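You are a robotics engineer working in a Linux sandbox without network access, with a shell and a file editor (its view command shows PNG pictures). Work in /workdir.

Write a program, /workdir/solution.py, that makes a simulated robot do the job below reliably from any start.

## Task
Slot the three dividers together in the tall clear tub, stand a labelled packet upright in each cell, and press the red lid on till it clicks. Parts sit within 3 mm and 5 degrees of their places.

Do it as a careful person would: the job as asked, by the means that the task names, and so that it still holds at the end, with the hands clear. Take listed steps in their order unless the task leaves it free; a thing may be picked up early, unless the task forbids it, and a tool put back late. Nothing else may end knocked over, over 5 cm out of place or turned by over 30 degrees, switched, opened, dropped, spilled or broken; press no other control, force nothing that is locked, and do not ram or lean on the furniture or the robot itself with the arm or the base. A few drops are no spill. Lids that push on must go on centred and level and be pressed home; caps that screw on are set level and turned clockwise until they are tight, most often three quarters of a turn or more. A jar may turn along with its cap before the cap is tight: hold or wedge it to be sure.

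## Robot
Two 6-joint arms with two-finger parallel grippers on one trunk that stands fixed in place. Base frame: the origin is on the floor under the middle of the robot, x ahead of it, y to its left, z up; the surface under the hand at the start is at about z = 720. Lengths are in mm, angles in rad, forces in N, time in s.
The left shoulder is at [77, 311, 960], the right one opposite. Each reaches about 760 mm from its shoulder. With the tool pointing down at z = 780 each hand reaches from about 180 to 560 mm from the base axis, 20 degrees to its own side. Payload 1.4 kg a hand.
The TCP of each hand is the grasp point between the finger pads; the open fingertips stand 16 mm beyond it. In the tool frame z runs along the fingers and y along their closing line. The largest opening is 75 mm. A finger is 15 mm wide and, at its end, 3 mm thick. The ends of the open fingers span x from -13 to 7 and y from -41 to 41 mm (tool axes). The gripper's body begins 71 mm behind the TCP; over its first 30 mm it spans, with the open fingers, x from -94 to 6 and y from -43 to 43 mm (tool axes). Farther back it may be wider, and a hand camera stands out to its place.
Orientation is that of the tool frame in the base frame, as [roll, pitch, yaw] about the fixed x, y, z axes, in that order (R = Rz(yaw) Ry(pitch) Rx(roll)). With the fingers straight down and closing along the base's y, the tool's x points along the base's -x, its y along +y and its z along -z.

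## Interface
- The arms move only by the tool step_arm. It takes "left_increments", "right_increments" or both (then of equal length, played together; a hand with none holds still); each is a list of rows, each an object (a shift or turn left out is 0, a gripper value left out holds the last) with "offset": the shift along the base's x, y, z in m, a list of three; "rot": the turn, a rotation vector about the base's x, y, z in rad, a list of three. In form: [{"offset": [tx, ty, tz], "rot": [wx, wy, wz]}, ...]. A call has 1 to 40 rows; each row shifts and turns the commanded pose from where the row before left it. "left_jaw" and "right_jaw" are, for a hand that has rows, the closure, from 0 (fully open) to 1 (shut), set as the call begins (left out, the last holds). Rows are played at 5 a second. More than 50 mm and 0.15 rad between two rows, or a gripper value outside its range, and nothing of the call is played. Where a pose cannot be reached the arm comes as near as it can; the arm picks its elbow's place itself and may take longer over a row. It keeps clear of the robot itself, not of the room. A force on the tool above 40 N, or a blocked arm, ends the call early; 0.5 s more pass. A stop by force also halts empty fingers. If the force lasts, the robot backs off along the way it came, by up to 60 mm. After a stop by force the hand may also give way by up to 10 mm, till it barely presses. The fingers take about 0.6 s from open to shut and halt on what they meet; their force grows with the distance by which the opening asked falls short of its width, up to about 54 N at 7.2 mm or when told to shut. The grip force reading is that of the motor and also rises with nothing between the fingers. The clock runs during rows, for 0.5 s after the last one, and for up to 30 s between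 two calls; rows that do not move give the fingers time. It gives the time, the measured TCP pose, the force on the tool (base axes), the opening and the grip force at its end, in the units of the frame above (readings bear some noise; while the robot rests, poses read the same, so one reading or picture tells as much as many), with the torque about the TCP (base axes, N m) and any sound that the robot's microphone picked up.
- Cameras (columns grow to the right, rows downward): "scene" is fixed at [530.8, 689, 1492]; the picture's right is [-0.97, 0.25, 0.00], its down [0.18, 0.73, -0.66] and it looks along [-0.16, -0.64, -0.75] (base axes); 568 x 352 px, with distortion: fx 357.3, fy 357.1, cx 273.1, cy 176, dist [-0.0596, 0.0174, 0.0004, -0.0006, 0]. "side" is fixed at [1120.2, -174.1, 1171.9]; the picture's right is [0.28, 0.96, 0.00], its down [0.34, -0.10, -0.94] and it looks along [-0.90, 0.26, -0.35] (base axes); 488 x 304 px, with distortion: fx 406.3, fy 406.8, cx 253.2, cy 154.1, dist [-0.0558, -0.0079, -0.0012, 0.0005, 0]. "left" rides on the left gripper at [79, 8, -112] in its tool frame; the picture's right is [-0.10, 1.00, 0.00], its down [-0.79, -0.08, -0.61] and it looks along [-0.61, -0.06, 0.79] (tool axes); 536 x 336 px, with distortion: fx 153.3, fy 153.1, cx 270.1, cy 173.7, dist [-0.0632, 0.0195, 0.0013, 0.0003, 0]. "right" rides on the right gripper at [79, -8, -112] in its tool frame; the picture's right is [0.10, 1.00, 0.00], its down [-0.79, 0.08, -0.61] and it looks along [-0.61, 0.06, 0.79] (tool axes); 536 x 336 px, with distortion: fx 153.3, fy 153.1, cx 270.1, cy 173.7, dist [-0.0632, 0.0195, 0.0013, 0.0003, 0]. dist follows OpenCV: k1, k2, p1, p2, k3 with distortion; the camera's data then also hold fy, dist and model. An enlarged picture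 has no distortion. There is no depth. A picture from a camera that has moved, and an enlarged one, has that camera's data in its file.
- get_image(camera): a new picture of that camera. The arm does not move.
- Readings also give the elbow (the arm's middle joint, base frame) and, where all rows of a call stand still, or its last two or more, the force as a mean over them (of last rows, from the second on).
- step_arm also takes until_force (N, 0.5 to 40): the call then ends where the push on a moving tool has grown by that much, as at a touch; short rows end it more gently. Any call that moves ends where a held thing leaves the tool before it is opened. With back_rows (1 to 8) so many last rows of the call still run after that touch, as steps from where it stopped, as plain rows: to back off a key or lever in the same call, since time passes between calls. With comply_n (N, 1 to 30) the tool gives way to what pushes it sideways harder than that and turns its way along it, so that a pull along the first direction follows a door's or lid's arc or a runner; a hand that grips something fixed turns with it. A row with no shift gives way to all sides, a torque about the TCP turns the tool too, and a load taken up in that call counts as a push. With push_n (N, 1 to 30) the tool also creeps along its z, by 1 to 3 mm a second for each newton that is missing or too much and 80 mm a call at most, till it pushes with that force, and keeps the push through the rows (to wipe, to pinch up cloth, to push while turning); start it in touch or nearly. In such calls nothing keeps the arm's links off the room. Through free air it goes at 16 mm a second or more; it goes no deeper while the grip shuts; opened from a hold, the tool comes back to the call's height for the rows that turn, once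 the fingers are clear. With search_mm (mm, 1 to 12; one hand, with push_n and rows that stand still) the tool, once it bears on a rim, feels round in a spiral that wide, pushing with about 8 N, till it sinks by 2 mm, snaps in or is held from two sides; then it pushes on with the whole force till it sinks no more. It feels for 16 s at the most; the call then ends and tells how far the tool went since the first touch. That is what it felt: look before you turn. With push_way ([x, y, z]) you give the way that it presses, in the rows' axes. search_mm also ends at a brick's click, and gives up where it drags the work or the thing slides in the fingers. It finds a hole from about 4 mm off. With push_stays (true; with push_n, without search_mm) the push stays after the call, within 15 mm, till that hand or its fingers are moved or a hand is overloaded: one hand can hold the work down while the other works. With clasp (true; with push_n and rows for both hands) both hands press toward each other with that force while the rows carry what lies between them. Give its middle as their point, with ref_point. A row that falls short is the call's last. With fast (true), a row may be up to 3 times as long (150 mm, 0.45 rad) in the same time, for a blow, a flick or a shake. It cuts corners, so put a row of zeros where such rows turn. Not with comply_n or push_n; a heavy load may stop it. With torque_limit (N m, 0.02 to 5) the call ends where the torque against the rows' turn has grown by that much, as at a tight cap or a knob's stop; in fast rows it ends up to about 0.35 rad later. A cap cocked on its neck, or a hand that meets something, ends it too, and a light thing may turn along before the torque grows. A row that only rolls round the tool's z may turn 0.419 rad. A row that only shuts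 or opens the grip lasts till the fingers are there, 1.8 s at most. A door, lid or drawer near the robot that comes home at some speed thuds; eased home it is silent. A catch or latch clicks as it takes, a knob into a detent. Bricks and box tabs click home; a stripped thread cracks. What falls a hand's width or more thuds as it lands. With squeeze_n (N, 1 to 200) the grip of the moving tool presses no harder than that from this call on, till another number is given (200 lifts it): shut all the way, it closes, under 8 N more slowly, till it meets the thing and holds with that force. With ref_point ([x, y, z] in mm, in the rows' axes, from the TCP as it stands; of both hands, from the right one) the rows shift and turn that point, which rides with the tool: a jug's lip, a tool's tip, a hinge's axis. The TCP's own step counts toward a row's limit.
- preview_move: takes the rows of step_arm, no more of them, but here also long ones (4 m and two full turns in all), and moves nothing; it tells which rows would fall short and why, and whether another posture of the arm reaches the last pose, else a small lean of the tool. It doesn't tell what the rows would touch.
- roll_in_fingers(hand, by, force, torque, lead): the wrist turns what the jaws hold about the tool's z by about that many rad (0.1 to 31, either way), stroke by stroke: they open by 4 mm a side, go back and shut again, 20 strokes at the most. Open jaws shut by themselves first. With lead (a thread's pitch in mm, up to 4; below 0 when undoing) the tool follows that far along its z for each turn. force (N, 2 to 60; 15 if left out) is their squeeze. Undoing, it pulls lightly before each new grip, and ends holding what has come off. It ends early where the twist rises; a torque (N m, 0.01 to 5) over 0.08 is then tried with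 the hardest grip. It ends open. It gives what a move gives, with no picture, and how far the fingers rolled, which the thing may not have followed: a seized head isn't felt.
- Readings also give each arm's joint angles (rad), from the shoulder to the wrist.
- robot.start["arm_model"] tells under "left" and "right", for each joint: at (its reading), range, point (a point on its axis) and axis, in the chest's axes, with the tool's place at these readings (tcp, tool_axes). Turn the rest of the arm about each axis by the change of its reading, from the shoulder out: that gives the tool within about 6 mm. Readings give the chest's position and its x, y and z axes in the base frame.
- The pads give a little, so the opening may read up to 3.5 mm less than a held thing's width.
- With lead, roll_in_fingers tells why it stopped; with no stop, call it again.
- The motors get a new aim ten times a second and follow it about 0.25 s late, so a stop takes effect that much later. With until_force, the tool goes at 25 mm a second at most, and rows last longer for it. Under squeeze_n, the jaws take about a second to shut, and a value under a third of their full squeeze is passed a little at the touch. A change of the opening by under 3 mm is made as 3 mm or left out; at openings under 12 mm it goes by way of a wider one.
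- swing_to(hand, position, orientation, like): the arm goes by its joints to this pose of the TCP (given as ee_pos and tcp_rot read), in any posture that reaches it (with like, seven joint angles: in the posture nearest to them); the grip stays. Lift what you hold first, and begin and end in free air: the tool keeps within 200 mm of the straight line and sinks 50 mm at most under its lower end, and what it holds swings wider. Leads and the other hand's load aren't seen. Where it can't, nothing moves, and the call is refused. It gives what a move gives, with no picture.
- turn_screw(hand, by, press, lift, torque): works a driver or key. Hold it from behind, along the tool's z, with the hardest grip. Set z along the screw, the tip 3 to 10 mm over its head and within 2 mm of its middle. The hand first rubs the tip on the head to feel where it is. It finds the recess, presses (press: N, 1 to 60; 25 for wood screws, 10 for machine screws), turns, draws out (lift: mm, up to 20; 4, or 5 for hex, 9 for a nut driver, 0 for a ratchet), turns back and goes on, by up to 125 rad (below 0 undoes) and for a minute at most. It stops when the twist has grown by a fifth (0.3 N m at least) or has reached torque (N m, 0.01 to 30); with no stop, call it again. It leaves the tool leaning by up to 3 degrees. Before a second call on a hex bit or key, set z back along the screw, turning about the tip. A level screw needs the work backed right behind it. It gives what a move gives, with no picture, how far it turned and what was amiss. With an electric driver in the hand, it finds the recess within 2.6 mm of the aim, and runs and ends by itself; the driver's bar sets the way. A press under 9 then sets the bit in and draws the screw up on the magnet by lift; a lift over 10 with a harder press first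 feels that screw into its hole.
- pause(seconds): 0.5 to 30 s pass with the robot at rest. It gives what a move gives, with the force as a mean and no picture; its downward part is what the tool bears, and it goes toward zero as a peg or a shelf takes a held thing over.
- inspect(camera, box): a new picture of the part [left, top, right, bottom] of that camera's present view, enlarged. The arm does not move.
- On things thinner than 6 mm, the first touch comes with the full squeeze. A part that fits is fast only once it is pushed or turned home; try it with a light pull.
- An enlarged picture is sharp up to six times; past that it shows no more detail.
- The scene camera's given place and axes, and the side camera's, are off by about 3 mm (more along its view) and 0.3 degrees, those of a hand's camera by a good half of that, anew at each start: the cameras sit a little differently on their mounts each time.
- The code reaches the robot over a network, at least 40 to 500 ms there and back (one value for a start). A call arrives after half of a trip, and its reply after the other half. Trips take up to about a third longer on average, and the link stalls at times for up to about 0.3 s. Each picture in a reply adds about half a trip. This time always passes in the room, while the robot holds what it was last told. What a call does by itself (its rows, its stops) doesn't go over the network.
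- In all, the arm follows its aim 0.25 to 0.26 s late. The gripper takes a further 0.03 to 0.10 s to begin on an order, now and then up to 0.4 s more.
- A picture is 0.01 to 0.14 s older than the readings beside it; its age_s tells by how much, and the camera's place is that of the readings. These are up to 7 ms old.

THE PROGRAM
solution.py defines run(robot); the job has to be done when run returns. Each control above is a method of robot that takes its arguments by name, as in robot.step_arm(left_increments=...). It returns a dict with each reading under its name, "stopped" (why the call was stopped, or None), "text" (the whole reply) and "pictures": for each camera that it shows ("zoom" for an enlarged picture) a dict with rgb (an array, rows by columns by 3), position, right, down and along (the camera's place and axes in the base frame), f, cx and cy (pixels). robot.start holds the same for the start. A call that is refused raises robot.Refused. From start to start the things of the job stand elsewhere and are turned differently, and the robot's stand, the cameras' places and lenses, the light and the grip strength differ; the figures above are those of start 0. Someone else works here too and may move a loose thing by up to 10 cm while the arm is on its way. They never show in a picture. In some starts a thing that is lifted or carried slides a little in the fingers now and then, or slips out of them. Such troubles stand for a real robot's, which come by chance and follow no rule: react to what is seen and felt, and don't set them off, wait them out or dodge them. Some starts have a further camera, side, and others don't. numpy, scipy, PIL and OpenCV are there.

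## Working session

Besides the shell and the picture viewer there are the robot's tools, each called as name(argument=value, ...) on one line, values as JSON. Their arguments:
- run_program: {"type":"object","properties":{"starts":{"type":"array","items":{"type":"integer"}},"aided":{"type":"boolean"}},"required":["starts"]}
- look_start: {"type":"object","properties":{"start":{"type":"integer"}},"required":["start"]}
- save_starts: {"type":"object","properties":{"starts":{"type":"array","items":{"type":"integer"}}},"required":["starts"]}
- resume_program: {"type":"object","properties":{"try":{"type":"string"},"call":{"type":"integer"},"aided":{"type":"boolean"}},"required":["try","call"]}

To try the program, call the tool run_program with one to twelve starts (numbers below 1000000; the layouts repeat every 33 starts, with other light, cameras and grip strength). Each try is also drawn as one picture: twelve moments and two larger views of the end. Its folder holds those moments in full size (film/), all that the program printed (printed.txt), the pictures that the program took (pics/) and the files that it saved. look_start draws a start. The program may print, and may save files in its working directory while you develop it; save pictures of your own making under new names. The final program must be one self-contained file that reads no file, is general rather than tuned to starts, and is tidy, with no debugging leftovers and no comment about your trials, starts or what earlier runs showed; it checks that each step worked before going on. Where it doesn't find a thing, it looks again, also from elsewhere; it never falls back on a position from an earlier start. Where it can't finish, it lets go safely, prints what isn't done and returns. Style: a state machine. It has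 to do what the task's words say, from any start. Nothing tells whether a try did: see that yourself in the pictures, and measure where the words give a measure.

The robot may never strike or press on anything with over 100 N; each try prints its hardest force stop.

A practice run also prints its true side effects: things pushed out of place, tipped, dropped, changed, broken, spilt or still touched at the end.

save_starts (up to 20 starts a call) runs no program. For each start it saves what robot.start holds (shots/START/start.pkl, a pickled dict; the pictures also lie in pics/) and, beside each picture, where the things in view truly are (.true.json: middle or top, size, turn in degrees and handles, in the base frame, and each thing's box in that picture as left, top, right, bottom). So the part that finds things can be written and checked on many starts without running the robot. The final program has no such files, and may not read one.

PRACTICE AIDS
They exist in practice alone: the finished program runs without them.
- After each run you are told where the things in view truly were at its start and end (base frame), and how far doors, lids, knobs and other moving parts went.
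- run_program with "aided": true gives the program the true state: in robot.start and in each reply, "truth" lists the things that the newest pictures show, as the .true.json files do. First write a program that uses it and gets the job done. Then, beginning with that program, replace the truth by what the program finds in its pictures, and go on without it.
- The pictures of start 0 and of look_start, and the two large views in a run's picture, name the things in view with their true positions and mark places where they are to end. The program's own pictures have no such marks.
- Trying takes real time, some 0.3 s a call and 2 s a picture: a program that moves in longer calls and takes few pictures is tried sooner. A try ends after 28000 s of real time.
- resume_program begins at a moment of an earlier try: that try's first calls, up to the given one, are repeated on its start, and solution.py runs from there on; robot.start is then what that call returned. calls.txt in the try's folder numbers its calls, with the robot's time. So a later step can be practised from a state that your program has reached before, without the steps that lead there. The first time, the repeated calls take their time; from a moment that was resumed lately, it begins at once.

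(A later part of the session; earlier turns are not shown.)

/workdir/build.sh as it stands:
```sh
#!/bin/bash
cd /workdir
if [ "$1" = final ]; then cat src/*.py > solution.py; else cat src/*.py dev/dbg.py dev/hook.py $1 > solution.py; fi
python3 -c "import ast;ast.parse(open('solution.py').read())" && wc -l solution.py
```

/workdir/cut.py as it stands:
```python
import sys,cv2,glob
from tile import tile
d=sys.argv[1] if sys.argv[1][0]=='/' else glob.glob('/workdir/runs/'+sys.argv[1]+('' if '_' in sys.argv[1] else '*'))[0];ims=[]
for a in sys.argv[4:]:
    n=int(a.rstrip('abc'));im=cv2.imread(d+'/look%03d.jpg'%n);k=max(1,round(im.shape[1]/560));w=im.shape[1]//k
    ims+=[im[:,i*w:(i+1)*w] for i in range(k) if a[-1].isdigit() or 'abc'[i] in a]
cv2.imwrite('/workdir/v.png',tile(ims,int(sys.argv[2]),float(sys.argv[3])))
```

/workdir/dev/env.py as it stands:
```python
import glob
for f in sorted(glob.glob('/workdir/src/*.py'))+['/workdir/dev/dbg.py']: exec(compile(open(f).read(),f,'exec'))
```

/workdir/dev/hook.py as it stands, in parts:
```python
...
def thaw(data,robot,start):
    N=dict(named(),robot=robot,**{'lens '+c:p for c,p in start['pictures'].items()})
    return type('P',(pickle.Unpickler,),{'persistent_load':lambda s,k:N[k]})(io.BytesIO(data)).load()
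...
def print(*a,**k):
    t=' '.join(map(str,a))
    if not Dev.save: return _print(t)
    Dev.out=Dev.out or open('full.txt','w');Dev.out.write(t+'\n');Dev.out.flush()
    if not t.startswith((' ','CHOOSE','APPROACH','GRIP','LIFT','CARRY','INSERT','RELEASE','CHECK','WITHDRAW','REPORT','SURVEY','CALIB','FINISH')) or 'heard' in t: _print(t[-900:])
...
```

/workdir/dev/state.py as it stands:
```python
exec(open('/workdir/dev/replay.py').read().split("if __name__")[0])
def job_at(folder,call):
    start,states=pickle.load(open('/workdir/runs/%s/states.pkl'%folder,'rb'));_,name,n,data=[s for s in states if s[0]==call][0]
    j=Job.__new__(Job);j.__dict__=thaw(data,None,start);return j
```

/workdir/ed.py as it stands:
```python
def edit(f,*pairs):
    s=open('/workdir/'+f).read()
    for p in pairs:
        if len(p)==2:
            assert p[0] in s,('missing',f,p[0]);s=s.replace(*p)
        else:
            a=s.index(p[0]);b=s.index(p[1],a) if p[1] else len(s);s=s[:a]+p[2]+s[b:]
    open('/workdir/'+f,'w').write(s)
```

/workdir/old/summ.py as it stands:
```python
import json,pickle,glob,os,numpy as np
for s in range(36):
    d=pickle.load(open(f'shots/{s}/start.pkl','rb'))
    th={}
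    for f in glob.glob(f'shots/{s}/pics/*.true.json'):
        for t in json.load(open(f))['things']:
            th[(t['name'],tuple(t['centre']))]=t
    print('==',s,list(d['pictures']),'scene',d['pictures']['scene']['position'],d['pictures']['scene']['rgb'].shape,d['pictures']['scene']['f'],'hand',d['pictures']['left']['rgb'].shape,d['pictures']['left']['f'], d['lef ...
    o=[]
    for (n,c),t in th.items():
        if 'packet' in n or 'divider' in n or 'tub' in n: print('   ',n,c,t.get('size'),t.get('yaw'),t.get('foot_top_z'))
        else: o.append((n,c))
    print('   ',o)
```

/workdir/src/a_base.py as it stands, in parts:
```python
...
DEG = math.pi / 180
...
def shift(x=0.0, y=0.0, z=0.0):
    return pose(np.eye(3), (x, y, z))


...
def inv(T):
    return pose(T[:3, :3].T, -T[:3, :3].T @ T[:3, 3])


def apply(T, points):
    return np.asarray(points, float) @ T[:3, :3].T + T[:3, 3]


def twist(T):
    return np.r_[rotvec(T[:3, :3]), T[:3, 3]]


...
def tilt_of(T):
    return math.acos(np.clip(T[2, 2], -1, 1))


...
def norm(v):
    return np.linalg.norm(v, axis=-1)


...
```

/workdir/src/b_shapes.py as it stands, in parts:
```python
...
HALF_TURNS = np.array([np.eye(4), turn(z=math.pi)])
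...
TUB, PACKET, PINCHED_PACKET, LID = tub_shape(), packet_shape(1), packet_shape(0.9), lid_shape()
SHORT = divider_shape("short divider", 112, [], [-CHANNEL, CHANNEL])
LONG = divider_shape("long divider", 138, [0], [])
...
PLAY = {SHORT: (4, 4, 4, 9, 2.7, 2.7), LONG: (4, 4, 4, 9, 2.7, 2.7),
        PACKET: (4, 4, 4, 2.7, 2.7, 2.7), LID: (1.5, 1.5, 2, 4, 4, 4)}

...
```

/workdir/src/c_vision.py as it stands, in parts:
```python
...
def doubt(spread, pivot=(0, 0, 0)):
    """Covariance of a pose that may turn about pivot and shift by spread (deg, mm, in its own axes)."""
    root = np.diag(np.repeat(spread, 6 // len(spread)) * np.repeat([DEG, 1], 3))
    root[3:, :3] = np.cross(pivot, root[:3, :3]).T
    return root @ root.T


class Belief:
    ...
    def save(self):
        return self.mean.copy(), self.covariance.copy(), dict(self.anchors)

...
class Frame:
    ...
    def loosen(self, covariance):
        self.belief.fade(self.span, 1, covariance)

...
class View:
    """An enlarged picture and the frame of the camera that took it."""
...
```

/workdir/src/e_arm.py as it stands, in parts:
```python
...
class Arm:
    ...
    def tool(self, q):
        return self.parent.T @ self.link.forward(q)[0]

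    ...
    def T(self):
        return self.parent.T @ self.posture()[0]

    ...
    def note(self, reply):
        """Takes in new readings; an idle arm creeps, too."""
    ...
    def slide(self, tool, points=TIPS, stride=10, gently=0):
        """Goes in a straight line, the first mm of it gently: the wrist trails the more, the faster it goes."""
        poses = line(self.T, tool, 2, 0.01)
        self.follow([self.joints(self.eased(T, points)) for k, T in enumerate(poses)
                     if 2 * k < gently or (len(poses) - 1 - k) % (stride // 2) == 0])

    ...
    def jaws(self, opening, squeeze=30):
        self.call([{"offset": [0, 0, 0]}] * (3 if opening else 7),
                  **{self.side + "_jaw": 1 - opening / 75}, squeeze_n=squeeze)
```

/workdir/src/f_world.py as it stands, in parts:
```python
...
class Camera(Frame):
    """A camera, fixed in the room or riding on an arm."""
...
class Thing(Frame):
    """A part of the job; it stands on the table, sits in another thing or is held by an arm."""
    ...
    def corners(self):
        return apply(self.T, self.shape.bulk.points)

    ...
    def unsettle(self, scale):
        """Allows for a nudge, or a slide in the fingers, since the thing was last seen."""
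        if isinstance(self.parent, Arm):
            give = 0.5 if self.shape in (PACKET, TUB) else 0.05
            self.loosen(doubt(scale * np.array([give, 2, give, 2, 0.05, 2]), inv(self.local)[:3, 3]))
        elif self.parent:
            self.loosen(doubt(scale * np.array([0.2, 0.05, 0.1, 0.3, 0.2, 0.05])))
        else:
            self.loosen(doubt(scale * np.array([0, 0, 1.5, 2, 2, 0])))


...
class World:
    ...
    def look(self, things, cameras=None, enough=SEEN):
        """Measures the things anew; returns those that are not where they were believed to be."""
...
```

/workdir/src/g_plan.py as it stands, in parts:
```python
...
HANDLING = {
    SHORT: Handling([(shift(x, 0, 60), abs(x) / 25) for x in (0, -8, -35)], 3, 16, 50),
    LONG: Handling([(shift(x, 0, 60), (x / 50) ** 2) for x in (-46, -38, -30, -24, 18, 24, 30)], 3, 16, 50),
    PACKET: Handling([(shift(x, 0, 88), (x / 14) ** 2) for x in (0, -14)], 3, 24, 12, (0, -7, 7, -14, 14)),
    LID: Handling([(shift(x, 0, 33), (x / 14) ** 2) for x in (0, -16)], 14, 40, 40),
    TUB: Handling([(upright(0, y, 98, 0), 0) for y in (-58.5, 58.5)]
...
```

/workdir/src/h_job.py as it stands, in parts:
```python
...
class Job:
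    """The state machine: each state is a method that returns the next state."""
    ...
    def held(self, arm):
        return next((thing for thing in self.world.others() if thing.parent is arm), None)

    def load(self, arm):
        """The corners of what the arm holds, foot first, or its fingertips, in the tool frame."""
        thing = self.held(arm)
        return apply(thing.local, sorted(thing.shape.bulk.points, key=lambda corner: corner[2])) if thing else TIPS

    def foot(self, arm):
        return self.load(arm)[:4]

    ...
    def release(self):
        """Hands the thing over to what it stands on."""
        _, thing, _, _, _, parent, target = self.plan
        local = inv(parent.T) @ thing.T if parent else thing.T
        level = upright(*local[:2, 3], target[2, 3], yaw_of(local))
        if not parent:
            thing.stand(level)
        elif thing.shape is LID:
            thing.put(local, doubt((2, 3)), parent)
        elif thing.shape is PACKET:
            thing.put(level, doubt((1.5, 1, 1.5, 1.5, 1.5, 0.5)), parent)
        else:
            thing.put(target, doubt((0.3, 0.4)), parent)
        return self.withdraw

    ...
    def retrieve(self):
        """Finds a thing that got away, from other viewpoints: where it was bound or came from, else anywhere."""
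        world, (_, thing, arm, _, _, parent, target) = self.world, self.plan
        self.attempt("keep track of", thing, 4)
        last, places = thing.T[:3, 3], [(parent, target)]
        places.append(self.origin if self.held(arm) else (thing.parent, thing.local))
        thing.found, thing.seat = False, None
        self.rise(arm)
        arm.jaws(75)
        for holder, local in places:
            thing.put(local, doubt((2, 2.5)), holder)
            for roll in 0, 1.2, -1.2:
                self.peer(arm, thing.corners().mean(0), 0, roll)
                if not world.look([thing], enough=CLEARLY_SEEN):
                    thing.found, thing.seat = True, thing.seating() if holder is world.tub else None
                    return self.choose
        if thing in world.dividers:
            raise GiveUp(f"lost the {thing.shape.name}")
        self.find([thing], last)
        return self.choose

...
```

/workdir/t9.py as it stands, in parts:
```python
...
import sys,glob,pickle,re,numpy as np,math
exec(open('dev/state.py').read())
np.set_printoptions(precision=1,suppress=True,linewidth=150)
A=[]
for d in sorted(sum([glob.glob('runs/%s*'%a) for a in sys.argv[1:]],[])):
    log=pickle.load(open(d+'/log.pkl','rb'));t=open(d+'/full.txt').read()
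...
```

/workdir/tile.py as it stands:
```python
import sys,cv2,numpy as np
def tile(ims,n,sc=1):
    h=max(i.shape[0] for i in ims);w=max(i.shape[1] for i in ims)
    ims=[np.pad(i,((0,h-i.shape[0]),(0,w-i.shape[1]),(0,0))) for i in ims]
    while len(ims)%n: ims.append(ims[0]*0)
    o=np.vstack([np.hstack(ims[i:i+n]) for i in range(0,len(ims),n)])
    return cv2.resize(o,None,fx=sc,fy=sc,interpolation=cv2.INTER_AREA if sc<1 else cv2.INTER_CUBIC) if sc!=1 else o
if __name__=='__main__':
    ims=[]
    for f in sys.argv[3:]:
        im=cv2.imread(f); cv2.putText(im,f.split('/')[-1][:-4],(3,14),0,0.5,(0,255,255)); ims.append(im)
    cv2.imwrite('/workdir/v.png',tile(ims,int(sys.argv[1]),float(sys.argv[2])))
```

```bash
cd /workdir && cat > t10.py <<'E'
import sys,glob,pickle,re
exec(open('dev/state.py').read())
np.set_printoptions(precision=2,suppress=True,linewidth=170)
A=[]
for d in sorted(sum([glob.glob('runs/%s*'%a) for a in sys.argv[1:]],[])):
    start,states=pickle.load(open(d+'/states.pkl','rb'))
    def J(k):
        j=Job.__new__(Job);j.__dict__=thaw(states[k][3],None,start);return j
    end=J([k for k,s in enumerate(states) if s[1]=='press'][0]).world
    for k,s in enumerate(states):
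        if s[1]!='release': continue
        j=J(k);p=j.plan
        if p.thing.shape is not PACKET or not p.parent or states[k+3][1]!='choose': continue
        j2=J(k+3);tool=inv(p.target)@inv(j.world.tub.T)@p.arm.T;F=p.target@HALF_TURNS[int(tool[0,0]<0)]
        a=inv(F)@inv(j.world.tub.T)@p.thing.T;b=inv(F)@j2.plan.thing.local;c=inv(F)@end.packets[j.world.packets.index(p.thing)].local
        W=j.world.tub.T@F;out=W[:3,3]-p.arm.link.base;out[2]=0;out=W[:3,:3].T@out/norm(out)
        A.append(np.r_[twist(a)/U,apply(b,(0,0,44))[:2],(twist(b)/U)[:2],apply(c,(0,0,44))[:2],180-tilt_of(p.grasp)/DEG,out[:2],(twist(inv(p.grasp)@inv(p.thing.local))/U)[[1,3,5]],W[1,0]])
A=np.array(A);np.save('pk.npy',A);print(len(A),'\nmean',A.mean(0),'\nstd ',A.std(0))
for k in 6,10,7:
    X=np.c_[A[:,[0,1,3,4,5,12,13,14,15,16,17,18]],np.ones(len(A))];c=np.linalg.lstsq(X,A[:,k],rcond=None)[0];print(k,c,(A[:,k]-X@c).std().round(2),'\n   t',c/np.sqrt(np.diag(np.linalg.inv(X.T@X)))/(A[:,k]-X@c).std())
E
python3 t10.py 021 023 024
```

```text
194 
mean [ 0.03  0.01 -3.7   0.06 -0.06  1.48  0.39  0.08 -0.02  0.04  0.37  0.09 18.09 -0.53  0.24  0.63  0.78  0.15 -0.39] 
std  [  0.36   0.36 134.16   0.65   0.57   0.74   1.     0.64   0.36   0.37   0.97   0.64   9.96   0.29   0.76   0.99   1.39   2.05   0.72]
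6 [ 0.01  0.22  1.04 -0.07 -0.03 -0.   -0.17  0.23  0.58  0.11 -0.    0.09 -0.18] 0.51 
   t [ 0.07  2.03 16.86 -0.98 -0.6  -0.24 -1.09  1.29 14.83  3.55 -0.16  0.48 -1.38]
10 [ 0.03  0.25  0.99 -0.04 -0.04 -0.   -0.26  0.23  0.55  0.11  0.    0.09 -0.2 ] 0.5 
   t [ 0.3   2.26 16.29 -0.58 -0.79 -0.37 -1.65  1.26 14.32  3.71  0.04  0.48 -1.54]
7 [-0.11 -0.06  0.04  0.78  0.05  0.01  0.46 -0.58 -0.1  -0.04 -0.02 -0.51  0.24] 0.42 
   t [-1.29 -0.64  0.77 13.98  1.14  1.65  3.58 -3.86 -3.03 -1.41 -1.27 -3.31  2.23]
```

```bash
cd /workdir && cat dev/replay.py | head -30; cat > t11.py <<'E'
"""replays the looks of each packet's carry with other in-hand doubts; compares with where it then stood"""
import os;os.environ['OMP_NUM_THREADS']=os.environ['OPENBLAS_NUM_THREADS']='1'
import sys,glob,pickle,re
exec(open('dev/state.py').read())
cv2.setNumThreads(1)
exec(open(sys.argv[1]).read())
PICS={}
Camera.view=lambda self,points:View(PICS[self.name],self) if self.name in PICS else None
A=[]
for d in sorted(sum([glob.glob('runs/%s*'%a) for a in sys.argv[2:]],[])):
    start,states=pickle.load(open(d+'/states.pkl','rb'));log=pickle.load(open(d+'/log.pkl','rb'))
    def J(k):
        j=Job.__new__(Job);j.__dict__=thaw(states[k][3],None,start);return j
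    for k,s in enumerate(states):
        if [x[1] for x in states[k-1:k+7]]!='grip lift carry insert release withdraw check choose'.split(): continue
        j=J(k);p=j.plan;w=j.world
        if p.thing.shape is not PACKET or not p.parent: continue
        if 'regrip' in globals(): regrip(j)
        n=0;zs=[]
        for i in range(s[0]+1,states[k+3][0]+1):
            name,a,r=log[i]
            if name=='inspect':
                z=r['pictures']['zoom'];PICS[a['camera']]=dict(z,rgb=cv2.imdecode(z['rgb'],1))
                if log[i+1][0]!='inspect' or log[i+1][1]['camera'] in PICS:
                    m=w.look([p.thing,w.tub][:1+(n>0)]);n+=1;PICS.clear();zs.append(twist(inv(p.grasp)@inv(p.thing.local))/U)
            else:
                for arm in w.arms: arm.note(r)
        tool=inv(p.target)@inv(w.tub.T)@p.arm.T;F=p.target@HALF_TURNS[int(tool[0,0]<0)]
        a=apply(inv(F)@inv(w.tub.T)@p.thing.T,[(0,0,0),(0,0,44)]);b=apply(inv(F)@J(k+6).plan.thing.local,(0,0,50))
        A.append(np.r_[b[:2]-a[0,:2],b[:2]-a[1,:2],a[0,2],zs[-1][[1,3,5]]])
        if np.abs(A[-1][:2]).max()>1.5 or np.abs(zs[-1][3:]).max()>3: print(d[5:],s[0],A[-1],np.array(zs)[:,5].round(1))
A=np.array(A);print(sys.argv[1],len(A),'mean',A.mean(0),'std',A.std(0))
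E
mkdir -p var; echo "" > var/base.py; cat > var/tight.py <<'E'
_u=Thing.unsettle
Thing.unsettle=lambda self,scale:_u(self,0.1 if scale==1 and isinstance(self.parent,Arm) else scale)
E
(python3 t11.py var/base.py 024 > o1.txt & python3 t11.py var/tight.py 024 > o2.txt; wait); tail -22 o1.txt; tail -22 o2.txt
```

```text
"""python3 dev/replay.py RUN [upto call] [patch.py]: feeds a run's logged replies to the present source"""
import os;os.environ['OMP_NUM_THREADS']=os.environ['OPENBLAS_NUM_THREADS']='1'
exec(open('/workdir/dev/env.py').read());exec(compile(open('/workdir/dev/hook.py').read(),'hook','exec'))
class Done(BaseException): pass
def decode(r):
    r=dict(r)
    if r.get('pictures'): r['pictures']={c:dict(p,rgb=cv2.imdecode(p['rgb'],1)) for c,p in r['pictures'].items()}
    return r
class Replay:
    Refused=RuntimeError
    def __init__(s,run,upto=1e9): s.log=pickle.load(open(glob.glob(f'/workdir/runs/{run}*/log.pkl')[0] if '_' not in run else f'/workdir/runs/{run}/log.pkl','rb'));s.start=s.log[0][2];s.i=0;s.upto=upto
    def __getattr__(s,name):
        def f(**k):
            s.i+=1
            while s.i<len(s.log) and s.log[s.i][0]=='inspect': s.i+=1
            if s.i>=min(len(s.log),s.upto): raise Done
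            return s.log[s.i][2]
        return f
    def inspect(s,camera,box):
        j=s.i+1;c=[]
        while j<len(s.log) and s.log[j][0]=='inspect':
            if s.log[j][1]['camera']==camera: c.append((norm(np.array(box)-s.log[j][1]['box']),j))
            j+=1
        if not c: print('no picture',s.i,camera);raise Done
        return decode(s.log[min(c)[1]][2])
def replay(name,upto=1e9):
    Dev.save=False;Dev.dir='/tmp/rp';os.makedirs(Dev.dir,exist_ok=True);Dev.log=[];Dev.n=0
    try: run(Replay(name,upto))
    except Done: pass
if __name__=='__main__':Traceback (most recent call last):
  File "/workdir/t11.py", line 25, in <module>
    m=w.look([p.thing,w.tub][:1+(n>0)]);n+=1;PICS.clear();zs.append(twist(inv(p.grasp)@inv(p.thing.local))/U)
  File "hook", line 34, in look
AttributeError: 'NoneType' object has no attribute 'plan'
Traceback (most recent call last):
  File "/workdir/t11.py", line 25, in <module>
    m=w.look([p.thing,w.tub][:1+(n>0)]);n+=1;PICS.clear();zs.append(twist(inv(p.grasp)@inv(p.thing.local))/U)
  File "hook", line 34, in look
AttributeError: 'NoneType' object has no attribute 'plan'
```

```bash
cd /workdir && sed -i 's/^cv2.setNumThreads(1)$/cv2.setNumThreads(1);World.look=_look/' t11.py && (python3 t11.py var/base.py 024 > o1.txt & python3 t11.py var/tight.py 024 > o2.txt; wait); tail -18 o1.txt; tail -18 o2.txt
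```

```text
024_start35 238 [ 1.41  0.88  1.68  0.67  1.92  0.69  0.59 -8.06] [-0.9 -3.7 -4.2 -6.4 -7.6 -7.8 -8.1]
024_start35 334 [-2.11  0.34 -2.19  0.28  2.34  0.31 -1.92 -4.78] [-1.4 -4.7 -5.3 -5.2 -4.9 -4.8]
024_start40 446 [ 3.06 -0.29  3.13 -0.16  2.15  3.04  0.58  0.87] [-1.7 -2.3 -3.1  0.6  0.6  0.5  0.9]
024_start43 286 [ 1.93  0.24  1.64  0.23  1.16  2.89 -0.36  2.31] [1.5 1.1 1.3 2.1 2.5 2.3]
024_start43 482 [0.65 1.02 0.98 1.04 1.39 0.68 4.86 4.65] [2.7 4.4 4.5 4.6 4.6 4.6]
024_start47 363 [2.3  0.2  2.31 0.1  1.58 2.64 2.17 2.01] [1.  1.8 1.8 1.9 1.9 2. ]
024_start52 234 [-1.43  1.   -1.33  0.89  2.09 -0.24 -0.26  3.22] [1.  2.8 3.1 3.4 3.4 3.2]
024_start52 279 [ 1.65 -0.61  1.57 -0.26  1.83  2.06  1.54  1.64] [-0.3  1.7  0.7  1.7  2.   1.6]
024_start52 446 [ 0.92  1.18  0.46  1.57  0.92  1.06  0.45 -4.06] [-0.5  0.9  0.7  0.3  1.5 -1.7 -3.7 -3.2 -4.1]
024_start80 434 [ 0.63  0.32  0.53  0.37  1.08  1.46 -2.98 -6.42] [-0.3 -4.8 -5.4 -5.7 -6.4 -6.4]
024_start80 482 [ 2.39 -0.56  1.83  0.09  1.85  3.33 -1.05  0.81] [-1.9  0.   0.3  0.2  0.3  0.5  0.8]
024_start89 243 [ 0.15 -0.44  0.17 -0.18  0.45  1.03  0.41 -3.14] [-0.2  1.5  1.4  1.5 -2.8 -3.1]
var/base.py 60 mean [ 0.39  0.19  0.45  0.22  1.38  0.66  0.4  -0.18] std [0.98 0.48 0.97 0.45 0.61 1.14 1.35 2.26]
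024_start34 220 [-0.48 -0.34 -0.35 -0.32  2.8   0.    1.45  3.12] [1.6 3.4 3.3 3.3 3.2 3.1]
024_start35 238 [ 0.71  0.25  1.55  0.47  1.64 -0.05  1.08 -8.43] [-0.9 -8.4 -8.6 -8.5 -8.5 -8.5 -8.4]
024_start35 334 [-2.83 -0.17 -2.41  0.    2.16 -0.34 -1.59 -4.95] [-0.4 -4.8 -4.9 -5.  -5.  -4.9]
024_start40 400 [-0.1   0.04 -0.27 -0.15  1.35 -0.18  1.3  -3.09] [ 1.3 -3.  -3.1 -3.1 -3.1 -3.1]
024_start43 482 [1.54 0.89 0.82 1.01 0.75 2.05 3.49 4.52] [1.9 4.6 4.5 4.5 4.5 4.5]
024_start44 238 [-1.59  0.2  -0.06 -0.1   1.11  1.07  2.14  0.6 ] [0.6 0.6 0.6 0.6 0.6 0.6]
024_start44 376 [-1.78  0.48 -0.11  0.21 -0.32  0.12  1.26  0.99] [0.9 1.  1.1 1.  1.  1. ]
024_start47 319 [-2.72 -0.37 -1.62 -0.01  1.06  0.05 -0.2  -0.69] [-1.2 -1.  -0.9 -0.9 -0.8 -0.7]
024_start47 463 [-1.8   0.42  0.11  0.35  1.02  0.42  0.69 -0.03] [-0.3 -0.2 -0.1 -0.  -0.  -0. ]
024_start52 279 [ 1.7  -0.58  1.64 -0.25  1.99  2.04  1.62  1.76] [-0.4 -0.5 -0.6  1.9  1.8  1.8]
024_start52 395 [ 1.7  -0.91  2.17 -0.56  1.75  1.29  3.25  0.42] [-1.4  0.6  0.5  0.5  0.5  0.5  0.4]
024_start52 446 [-0.21  1.19 -0.37  1.56  1.1   0.65  0.   -3.76] [-0.5 -0.5  0.7  0.6  0.6 -2.2 -3.8 -3.7 -3.8]
024_start52 527 [-1.65 -0.91 -1.55 -0.09  1.94  0.19 -0.76 -0.71] [-2.5 -0.3 -0.3 -0.3 -0.5 -0.6 -0.7]
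024_start80 434 [ 0.22  0.24 -0.1   0.31  1.9   1.76 -3.25 -5.24] [-0.3 -5.1 -5.1 -5.1 -5.2 -5.2]
var/tight.py 60 mean [-0.2   0.06  0.13  0.17  1.3   0.3   0.34 -0.2 ] std [0.96 0.41 0.83 0.4  0.96 0.6  1.2  2.02]
```

```bash
cd /workdir && mk(){ cat > var/$1.py <<E
_u=Thing.unsettle
def un(self,scale):
    if scale==1 and isinstance(self.parent,Arm): self.loosen(doubt(np.array($2),inv(self.local)[:3,3]))
    else: _u(self,scale)
Thing.unsettle=un
$3
E
}
mk a "[.5,.3,.5,2,.05,2]"; mk b "[.2,.6,.2,.6,.05,.6]"; mk c "[.5,2,.5,2,.05,2]" "PINCHED_PACKET=PACKET"; mk d "[.5,2,.5,.3,.05,.3]"
time (for v in a c; do python3 t11.py var/$v.py 024 | tail -1; done & for v in b d; do python3 t11.py var/$v.py 024 | tail -1; done; wait); rm -f v.png; grep -A16 'LIFT c446' runs/024_start40/full.txt | grep look | cut -c1-150
```

```text
var/a.py 60 mean [-0.29  0.22  0.19  0.23  1.45  0.11  0.57 -0.18] std [0.87 0.5  0.78 0.46 0.7  0.32 1.41 2.22]
var/b.py 60 mean [-0.03  0.13  0.25  0.2   1.18  0.36  0.39 -0.37] std [0.95 0.42 0.81 0.42 0.92 0.6  1.23 2.02]
var/d.py 60 mean [ 0.37  0.15  0.38  0.2   1.25  0.72  0.27 -0.25] std [1.11 0.48 0.88 0.44 0.92 0.88 1.17 2.  ]
var/c.py 60 mean [-0.06 -0.09  0.32  0.09  1.62  0.22  0.65 -0.04] std [2.18 2.52 1.88 1.4  2.53 0.88 1.65 3.29]
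  look 103 c450 0.2s packet 0.65 (s0.55/23 r0.68/30 l0.00/0) err [-2.  -1.3 -1.9] yaw -0.3 tilt 1.5/1
  look 104 c454 1.0s packet 0.49 (s0.23/17 r0.69/18 l0.25/6) err [-2.  -1.  -3.1] yaw 0.1 tilt 0.9/0 | tub 0.91 (s0.92/192 r0.92/120 l0.83/133) err [-
  look 105 c457 0.8s packet 0.49 (s0.23/17 r0.71/18 l0.23/6) err [-2.  -0.5 -3.7] yaw 0.2 tilt 1.0/0 | tub 0.90 (s0.92/192 r0.92/120 l0.83/133) err [-
  look 106 c461 0.9s packet 0.53 (s0.14/17 r0.67/18 l0.67/8) err [-2.   0.3 -0.6] yaw -0.3 tilt 2.0/1 | tub 0.90 (s0.90/202 r0.92/120 l0.84/139) err [
  look 107 c465 0.9s packet 0.53 (s0.17/17 r0.67/17 l0.66/7) err [-2.   0.2  0.4] yaw 0.3 tilt 1.4/1 | tub 0.90 (s0.90/202 r0.92/125 l0.84/140) err [-
real	6m43.106s
user	12m18.796s
sys	0m5.777s
```

```bash
cd /workdir && rm -f v.png; python3 cut.py 024_start40 3 1 102 103 104; grep -A12 'APPROACH c430' runs/024_start40/full.txt | cut -c1-170
```

```text
APPROACH c430 680s packet right cost 0.4 at [ 357. -357.] grasp [ 0.  0. 88.] tilt 5 to [36. 39.  4.]
  look 100 c435 0.3s tub 0.85 (s0.84/17 r0.81/45 l0.83/146) err [-2.7 -1.3 -0.1] yaw 0.1 tilt 0.1/0
  look 101 c438 0.3s packet 0.83 (s0.81/45 r0.80/52 l0.00/0) err [-3.2 -1.3 -0. ] yaw -0.3 tilt 0.5/0
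  look 102 c442 0.2s packet 0.82 (s0.80/42 r0.80/53 l0.00/0) err [-3.2 -1.5 -0.1] yaw -0.2 tilt 0.5/0
GRIP c442 691s
       settle 1.7 0.2 -> 0.3 0.4 in 1
       settle 1.8 -0.3 -> 0.8 -0.2 in 1
LIFT c446 697s
  look 103 c450 0.2s packet 0.65 (s0.55/23 r0.68/30 l0.00/0) err [-2.  -1.3 -1.9] yaw -0.3 tilt 1.5/1
       misfit [   1.     0.9    7.6 -247.4  -48.   104.7] gap 2.1 F [0.2, -0.1, -3.6] slid [ 0.1 -0.4  0.   1.  -0.  -1.7]
CARRY c450 702s
  look 104 c454 1.0s packet 0.49 (s0.23/17 r0.69/18 l0.25/6) err [-2.  -1.  -3.1] yaw 0.1 tilt 0.9/0 | tub 0.91 (s0.92/192 r0.92/120 l0.83/133) err [-2.7 -1.2 -0.1] yaw 0
       misfit [  0.5   0.6   0.1   0.3   2.  102.7] gap 2.1 F [-5.1, -4.7, -0.6] slid [ 0.2 -0.4  0.1  1.2 -0.  -2.3]
```

View /workdir/v.png

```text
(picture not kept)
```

```bash
cd /workdir && python3 - <<'E'
from ed import edit
edit('src/f_world.py',
("""            give = 0.5 if self.shape in (PACKET, TUB) else 0.05
            self.loosen(doubt(scale * np.array([give, 2, give, 2, 0.05, 2]), inv(self.local)[:3, 3]))
""","""            give, swing = {PACKET: (0.5, 0.5), TUB: (0.5, 2)}.get(self.shape, (0.05, 2))
            self.loosen(doubt(scale * np.array([give, swing, give, 2, 0.05, 2]), inv(self.local)[:3, 3]))
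"""))
edit('src/b_shapes.py',("PACKET: (4, 4, 4, 2.7, 2.7, 2.7)","PACKET: (4, 4, 4, 2.1, 2.1, 2.7)"))
edit('src/h_job.py',("doubt((1.5, 1, 1.5, 1.5, 1.5, 0.5))","doubt((1.2, 0.4, 1.5, 1.5, 1.5, 0.5))"),
("""        last, places = thing.T[:3, 3], [(parent, target)]
        places.append(self.origin if self.held(arm) else (thing.parent, thing.local))
""","""        last, places = thing.T[:3, 3], [self.origin if self.held(arm) else (thing.parent, thing.local), (parent, target)]
"""),
("from other viewpoints: where it was bound or came from, else anywhere","from other viewpoints: where it last stood or was bound, else anywhere"))
E
cat > var/drop.py <<'E'
_lift=Job.lift;DROPPED=set();RNG=np.random.default_rng()
def lift(self):
    arm,t=self.plan.arm,self.plan.thing
    if t not in DROPPED and t.shape in SHAPES:
        DROPPED.add(t);h=HEIGHTS[t.shape].pop(0);print('INJECT drop',t.shape.name,h)
        arm.slide(shift(z=h)@arm.T,self.foot(arm));arm.jaws(arm.gap+6);arm.jaws(0,HANDLING[t.shape].squeeze) if h>19 else None
        if h<=19: arm.slide(shift(z=25)@arm.T);arm.jaws(0,12)
        raise Stopped
    return _lift(self)
Job.lift=lift
SHAPES=(TUB,SHORT,LONG,PACKET,LID);HEIGHTS={TUB:[22],SHORT:[10],LONG:[12,22],PACKET:[8,12,16,22,28,36],LID:[30]}
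E
./build.sh var/drop.py; rm -rf runs/00[0-9]_*/pics runs/01[0-9]_*/pics runs/02[01]_*/pics
```

```text
1709 solution.py
```

run_program(starts=[41,36,38], aided=true)

```text
start 41: the program ran to its end; ended at 412 s after 360 calls; force stops 0; side effects: none; picture: runs/025_start41/film.png
truly, at the start (base frame, mm): tall clear tub middle [521.0, -98.0, 770.0], turned -97.0 degrees; short divider middle [447.0, 61.0, 766.0], turned 14.0 degrees; long divider middle [440.0, 88.0, 766.0], turned 14.0 degrees; long divider middle [453.0, 33.0, 766.0], turned 14.0 degrees; yellow label packet middle [359.0, -68.0, 764.0], turned -64.0 degrees; yellow label packet middle [435.0, -230.0, 764.0], turned 114.0 degrees; yellow label packet middle [358.0, -288.0, 764.0], turned 95.0 degrees; yellow label packet middle [457.0, -323.0, 764.0], turned 54.0 degrees; yellow label packet middle [572.0, -249.0, 764.0], turned -102.0 degrees; yellow label packet middle [519.0, -316.0, 764.0], turned 85.0 degrees; red tub lid middle [544.0, 241.0, 738.0], turned 36.0 degrees; divider rest middle [447.0, 61.0, 734.0], turned -76.0 degrees; flour scoop middle [650.0, -230.0, 736.0], turned -86.0 degrees
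truly, at the end (base frame, mm): tall clear tub middle [520.0, -100.0, 770.0], turned -95.0 degrees; short divider middle [447.0, 61.0, 766.0], turned 14.0 degrees; long divider middle [440.0, 88.0, 766.0], turned 14.0 degrees; long divider middle [453.0, 33.0, 766.0], turned 14.0 degrees; yellow label packet middle [359.0, -68.0, 764.0], turned -64.0 degrees; yellow label packet middle [435.0, -230.0, 764.0], turned 114.0 degrees; yellow label packet middle [358.0, -288.0, 764.0], turned 95.0 degrees; yellow label packet middle [457.0, -323.0, 764.0], turned 54.0 degrees; yellow label packet middle [572.0, -249.0, 764.0], turned -102.0 degrees; yellow label packet middle [519.0, -316.0, 764.0], turned 85.0 degrees; red tub lid middle [544.0, 241.0, 738.0], turned 36.0 degrees; divider rest middle [447.0, 61.0, 734.0], turned -76.0 degrees
truly, parts that move: kitchen scale tare button slides from 0 (shut) to 2 (open) mm: -0 at the start, -0 to -0 on the way, -0 at the end
INJECT drop tub 22
RECOVER c80 122s
ABANDON c337 427s
Not finished: could not seat the tub. Still open: short divider not in place (1), long divider not in place (2), packet not in place (6), lid not in place (1), lid not clicked home.
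END c360 453s

start 36: the program ran to its end; ended at 756 s after 565 calls; force stops 0; side effects: none; picture: runs/025_start36/film.png
truly, at the start (base frame, mm): tall clear tub middle [426.0, -84.0, 770.0], turned -75.0 degrees; short divider middle [400.0, 58.0, 766.0], turned 0.0 degrees; long divider middle [400.0, 86.0, 766.0], turned 0.0 degrees; long divider middle [401.0, 30.0, 766.0], turned 0.0 degrees; yellow label packet middle [338.0, -213.0, 764.0], turned 151.0 degrees; yellow label packet middle [324.0, -282.0, 764.0], turned 38.0 degrees; yellow label packet middle [399.0, -279.0, 764.0], turned -88.0 degrees; yellow label packet middle [510.0, -226.0, 764.0], turned 55.0 degrees; yellow label packet middle [408.0, -359.0, 764.0], turned -170.0 degrees; yellow label packet middle [296.0, -110.0, 764.0], turned 37.0 degrees; red tub lid middle [403.0, 269.0, 736.0], turned 33.0 degrees; divider rest middle [400.0, 58.0, 734.0], turned -90.0 degrees; small zip bag middle [582.0, 32.0, 722.0]; small zip bag middle [580.0, 142.0, 722.0]; flour scoop middle [600.0, -230.0, 736.0], turned -86.0 degrees; small zip bag middle [585.0, 252.0, 722.0]
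truly, at the end (base frame, mm): tall clear tub middle [427.0, -80.0, 770.0], turned -75.0 degrees; short divider middle [427.0, -80.0, 756.0], turned 15.0 degrees; long divider middle [408.0, -85.0, 756.0], turned 105.0 degrees; long divider middle [445.0, -75.0, 756.0], turned 105.0 degrees; yellow label packet middle [338.0, -213.0, 764.0], turned 151.0 degrees; yellow label packet middle [324.0, -282.0, 764.0], turned 38.0 degrees; yellow label packet middle [399.0, -279.0, 764.0], turned -88.0 degrees; yellow label packet middle [510.0, -226.0, 764.0], turned 55.0 degrees; yellow label packet middle [408.0, -359.0, 764.0], turned -170.0 degrees; yellow label packet middle [294.0, -113.0, 764.0], turned 38.0 degrees; red tub lid middle [403.0, 269.0, 736.0], turned 33.0 degrees; small zip bag middle [585.0, 252.0, 722.0]; divider rest middle [400.0, 56.0, 734.0], turned -89.0 degrees; flour scoop middle [600.0, -230.0, 736.0], turned -86.0 degrees
truly, parts that move: kitchen scale tare button slides from 0 (shut) to 2 (open) mm: -0 at the start, -0 to -0 on the way, -0 at the end
INJECT drop short divider 10
RECOVER c88 130s
RETRIEVE c89 131s
INJECT drop long divider 12
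RECOVER c158 249s
RETRIEVE c159 251s
INJECT drop long divider 22
RECOVER c232 384s
RETRIEVE c233 386s
INJECT drop packet 8
RECOVER c304 502s
ABANDON c544 799s
Not finished: could not seat the packet. Still open: packet not in place (6), lid not in place (1), lid not clicked home.
END c565 826s

start 38: the program ran to its end; ended at 1198 s after 800 calls; force stops 0; side effects: none; picture: runs/025_start38/film.png
truly, at the start (base frame, mm): tall clear tub middle [423.0, -42.0, 770.0], turned 0.0 degrees; short divider middle [461.0, 98.0, 766.0], turned 2.0 degrees; long divider middle [460.0, 126.0, 766.0], turned 2.0 degrees; long divider middle [462.0, 70.0, 766.0], turned 2.0 degrees; yellow label packet middle [351.0, 121.0, 764.0], turned -89.0 degrees; yellow label packet middle [535.0, -69.0, 764.0], turned 97.0 degrees; yellow label packet middle [393.0, -269.0, 764.0], turned 33.0 degrees; yellow label packet middle [497.0, -267.0, 764.0], turned -11.0 degrees; yellow label packet middle [583.0, 22.0, 765.0], turned -110.0 degrees; yellow label packet middle [489.0, -177.0, 764.0], turned -122.0 degrees; red tub lid middle [440.0, 250.0, 736.0], turned 90.0 degrees; divider rest middle [461.0, 98.0, 734.0], turned -88.0 degrees; small zip bag middle [630.0, 192.0, 722.0]; small zip bag middle [632.0, 82.0, 722.0]; small zip bag middle [635.0, 302.0, 722.0]
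truly, at the end (base frame, mm): tall clear tub middle [416.0, -40.0, 770.0], turned 0.0 degrees; short divider middle [416.0, -40.0, 756.0], turned -90.0 degrees; long divider middle [416.0, -21.0, 756.0], turned 0.0 degrees; long divider middle [416.0, -59.0, 756.0], turned 0.0 degrees; yellow label packet middle [379.0, -1.0, 768.0], turned 0.0 degrees; yellow label packet middle [451.0, 0.0, 768.0], turned 1.0 degrees; yellow label packet middle [380.0, -41.0, 768.0], turned 1.0 degrees; yellow label packet middle [382.0, -80.0, 768.0], turned 0.0 degrees; yellow label packet middle [451.0, -40.0, 768.0], turned -179.0 degrees; yellow label packet middle [451.0, -78.0, 768.0], turned -179.0 degrees; red tub lid middle [416.0, -40.0, 827.0], turned 0.0 degrees; divider rest middle [461.0, 98.0, 734.0], turned -88.0 degrees
truly, parts that move: kitchen scale tare button slides from 0 (shut) to 2 (open) mm: -0 at the start, -0 to -0 on the way, -0 at the end
INJECT drop short divider 10
RECOVER c84 106s
RETRIEVE c85 107s
INJECT drop long divider 12
RECOVER c154 221s
RETRIEVE c155 222s
INJECT drop long divider 22
RECOVER c227 336s
RETRIEVE c228 337s
INJECT drop packet 8
RECOVER c303 452s
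RETRIEVE c304 453s
INJECT drop packet 12
RECOVER c327 479s
RETRIEVE c328 481s
INJECT drop packet 16
RECOVER c395 571s
RETRIEVE c396 572s
INJECT drop packet 22
RECOVER c470 679s
RETRIEVE c471 680s
INJECT drop packet 28
RECOVER c588 857s
RETRIEVE c589 859s
INJECT drop packet 36
RECOVER c659 975s
RETRIEVE c660 978s
INJECT drop lid 30
RECOVER c733 1109s
RETRIEVE c734 1111s
PRESS c779 1187s
   TEXT 791 heard: snap
Done: three dividers and six packets are in the tub, and the lid has clicked home.
END c800 1231s
```

```bash
cd /workdir && grep -A9 'INJECT drop tub' runs/025_start41/full.txt | cut -c1-190; grep -A9 'INJECT drop packet 8' runs/025_start36/full.txt | cut -c1-190; python3 - <<'E'
import pickle
for r,a,b in ('025_start41',76,83),('025_start36',299,307),('025_start36',85,90),('025_start38',299,305),('023_start49',501,506):
    log=pickle.load(open('/workdir/runs/%s/log.pkl'%r,'rb'))
    print(r,[(i,{k:v for k,v in log[i][1].items() if 'jaw' in k or 'sq' in k},log[i][2]['right_finger_gap'],log[i][2]['right_grasp_force']) for i in range(a,b) if log[i][0]=='step_arm'])
E
grep -A3 RETRIEVE runs/025_start38/full.txt | grep look | cut -c1-150; python3 summ.py 025_start38; python3 truth.py 025_start38
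```

```text
INJECT drop tub 22
RECOVER c80 122s
LIFT c80 122s
  look 22 c84 1.0s MISSING tub 0.14 (s0.25/341 r0.06/300 l0.10/295) err [  2.4   4.9 110.6] yaw -2.1 tilt 0.2/0
       misfit [ -0.1  -0.2 112.9  40.3  54.7 110.6] gap 1.0 F [0.3, -1.0, -4.0] slid [ 0.   0.   0.   0.5  0.  -0.5]
CARRY c84 127s
  look 23 c88 1.0s MISSING tub 0.11 (s0.13/276 r0.09/300 l0.12/289) err [-61.  -22.5 107. ] yaw 65.0 tilt 0.4/0
       misfit [ -0.3   0.2   0.   -1.2  -1.2 107. ] gap 1.0 F [-6.4, -5.4, -2.8] slid [ 0.   0.   0.   0.5  0.  -0.5]
INSERT c88 134s
       lower 25: 0.7 -0.5 in 1
INJECT drop packet 8
RECOVER c304 502s
LIFT c304 502s
  look 67 c308 0.4s MISSING packet 0.00 (s0.00/28 r0.00/36 l0.00/0) err [  3.2   0.2 110.2] yaw 0.3 tilt 0.5/0
       misfit [  0.1   0.5 -67.   39.8 134.2 106.2] gap 0.8 F [-0.6, 0.8, -3.0] slid [ 0.   0.   0.  -0.9  0.   0.2]
CARRY c308 506s
  look 68 c312 1.1s MISSING packet 0.00 (s0.00/16 r0.00/31 l0.00/15) err [-75.2 109.1 108.1] yaw 50.5 tilt 0.8/0 | tub 0.74 (s0.67/235 r0.69/166 l0.84/198) err [ 0.6 -1.6 -0.2] yaw 0.3 tilt 
       misfit [  0.8   0.2   0.2  -0.4   2.9 104.1] gap 0.8 F [-7.5, -2.7, -2.5] slid [ 0.   0.   0.  -0.9  0.   0.2]
INSERT c312 512s
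       lower 105: 3.2 -0.7 in 0
025_start41 [(76, {}, 22.1, 0.1), (77, {'right_jaw': 1.0, 'squeeze_n': 50}, 2.3, 59.9), (78, {}, 2.3, 59.7), (79, {'right_jaw': 0.8893333333333333, 'squeeze_n': 30}, 8.2, 0.1), (80, {'right_jaw': 1.0, 'squeeze_n': 50}, 1.0, 0.1), (81, {}, 1.0, 0.2)]
025_start36 [(299, {}, 24.9, 0.1), (300, {'right_jaw': 1.0, 'squeeze_n': 12}, 2.2, 14.5), (301, {}, 2.2, 15.2), (302, {'right_jaw': 0.8906666666666667, 'squeeze_n': 30}, 8.4, 0.0), (303, {}, 8.4, 0.1), (304, {'right_jaw': 1.0, 'squeeze_n': 12}, 0.8, 0.1), (305, {}, 0.8, 0.1)]
025_start36 [(85, {}, 1.9, 58.3), (86, {'right_jaw': 0.8946666666666667, 'squeeze_n': 30}, 7.9, 0.1), (87, {}, 7.9, 0.1), (88, {'right_jaw': 1.0, 'squeeze_n': 12}, 0.0, 0.1), (89, {}, 0.0, 0.1)]
025_start38 [(299, {'right_jaw': 1.0, 'squeeze_n': 12}, 2.1, 23.3), (300, {}, 2.1, 23.6), (301, {'right_jaw': 0.892, 'squeeze_n': 30}, 8.1, 0.0), (302, {}, 8.1, 0.0), (303, {'right_jaw': 1.0, 'squeeze_n': 12}, 0.0, 0.1), (304, {}, 0.0, 0.0)]
023_start49 [(501, {}, 39.8, 0.1), (502, {'right_jaw': 1.0, 'squeeze_n': 40}, 13.3, 33.1), (503, {}, 0.0, 2.2), (504, {}, 0.0, 2.2), (505, {}, 0.0, 2.0)]
  look 23 c90 0.3s short 0.74 (s0.73/46 r0.75/21 l0.65/45) err [-0.2 -1.   0. ] yaw -0.2 tilt 0.9/1
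  look 37 c160 0.2s long d 0.83 (s0.80/47 r0.74/34 l0.83/46) err [-0.5 -0.5 -0.3] yaw 0.2 tilt 0.0/0
  look 52 c233 0.3s long d 0.78 (s0.77/48 r0.71/41 l0.77/48) err [-0.5 -0.4  0. ] yaw 0.2 tilt 0.1/0
  look 67 c309 0.2s packet 0.83 (s0.78/52 r0.81/27 l0.76/14) err [-0.4 -0.9 -0.6] yaw 0.6 tilt 0.6/0
  look 71 c333 0.2s packet 0.78 (s0.75/32 r0.73/39 l0.58/4) err [ 1.3 -1.4 -0.2] yaw 0.4 tilt 0.0/0
  look 85 c401 0.3s packet 0.83 (s0.83/28 r0.75/40 l0.72/11) err [ 0.6 -1.2  1.2] yaw -0.4 tilt 0.6/0
  look 100 c476 0.3s packet 0.82 (s0.75/28 r0.10/1 l0.83/28) err [-0.2 -1.   0.3] yaw -0.4 tilt 0.7/0
  look 124 c594 0.3s packet 0.75 (s0.67/28 r0.75/28 l0.62/11) err [0.1 0.  0.4] yaw -0.3 tilt 0.5/0
  look 138 c665 0.3s packet 0.83 (s0.74/41 r0.82/26 l0.82/17) err [ 0.6  0.3 -0.1] yaw 0.3 tilt 0.5/0
  look 152 c740 0.3s lid 0.89 (s0.86/75 r0.74/31 l0.92/82) err [ 1.  -0.1  1.4] yaw 0.3 tilt 0.1/0
025_start38  Shl@65:--R1 Shl@90:0.6M1 Lol@136:--R1 Lol@160:0.5 Lol@210:--R1 Lol@233:0.0 Par@280:--R1 Par@309:--R1 Par@333:1.1 Par@377:--R1 Par@401:0.8 Pal@450:--R1 Pal@476:1.4 Par@520:1.5 Par@571:--R1 Par@594:1.3S0/5 Par@642:--R1 Par@665:1.1S0/6 Lil@713:--R1 Lil@740:0.4 | settle 30 0 ['Done']
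025_start38  1.2 1.2 1.0 2.0 0.8 1.2
6 mean [-0.42  0.  ] std [0.94 0.82]
```

```bash
cd /workdir && cat > t12.py <<'E'
import sys,glob,pickle,re
exec(open('dev/state.py').read())
G={}
for d in sorted(sum([glob.glob('runs/%s*'%a) for a in sys.argv[1:]],[])):
    start,states=pickle.load(open(d+'/states.pkl','rb'));o='';last=None;prev=''
    for s in states:
        if s[1] in('approach','press','finish','lift'):
            j=thaw(s[3],None,start);T=j['world'].tub.corners();p=j['plan']
            if s[1]=='lift': G.setdefault(p.thing.shape.name,[]).append((p.arm.gap,p.arm.reply[p.arm.side+'_grasp_force']));continue
            if last is not None and norm(T-last).max()>1.5: o+=' %s%.0f'%(prev,norm(T-last).max())
            last=T;prev=p.thing.shape.name[:2] if s[1]=='approach' else 'PR'
    print(d[5:],o,end=' | ')
for k,v in G.items(): print('\n',k,np.min(v,0),np.max(v,0),end='')
E
python3 t12.py 021 023 024
```

```text
021_start17  tu165 lo2
021_start19  lo2
021_start24  sh3 lo2 lo2
021_start25  sh46 lo3
021_start26  tu145 lo3 lo3
021_start27  tu99 tu143
021_start28  tu99 sh2 lo2
021_start29 
021_start31  tu87 lo2
021_start32  lo6
023_start30  tu172 sh2 lo3 lo2
023_start37  lo3 lo2
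023_start38  sh3 lo2 li6
023_start39  tu164 lo2
023_start41  tu207 sh2
023_start42  tu107 sh2
023_start45  tu192
023_start46  sh4 lo3 lo2
023_start47  sh3 lo3 lo10 li4
023_start49  sh2
023_start56  lo4 lo2
023_start63  tu214 sh7 lo8 lo3
024_start34 
024_start35  lo4
024_start36 
024_start40 
024_start43  sh3 lo3 lo2
024_start44  sh2 lo2
024_start47  sh2
024_start52 
024_start80  sh3 lo4
024_start89  sh60

 tub [ 2.1 51.4] [ 2.3 60.1]

 short divider [ 1.9 50.6] [ 2.2 59.9]

 long divider [ 1.9 50.3] [ 2.2 60.2]

 packet [1.8 7.4] [ 5.1 34.2]

 lid [0.  2.2] [13.5 38.3]
```

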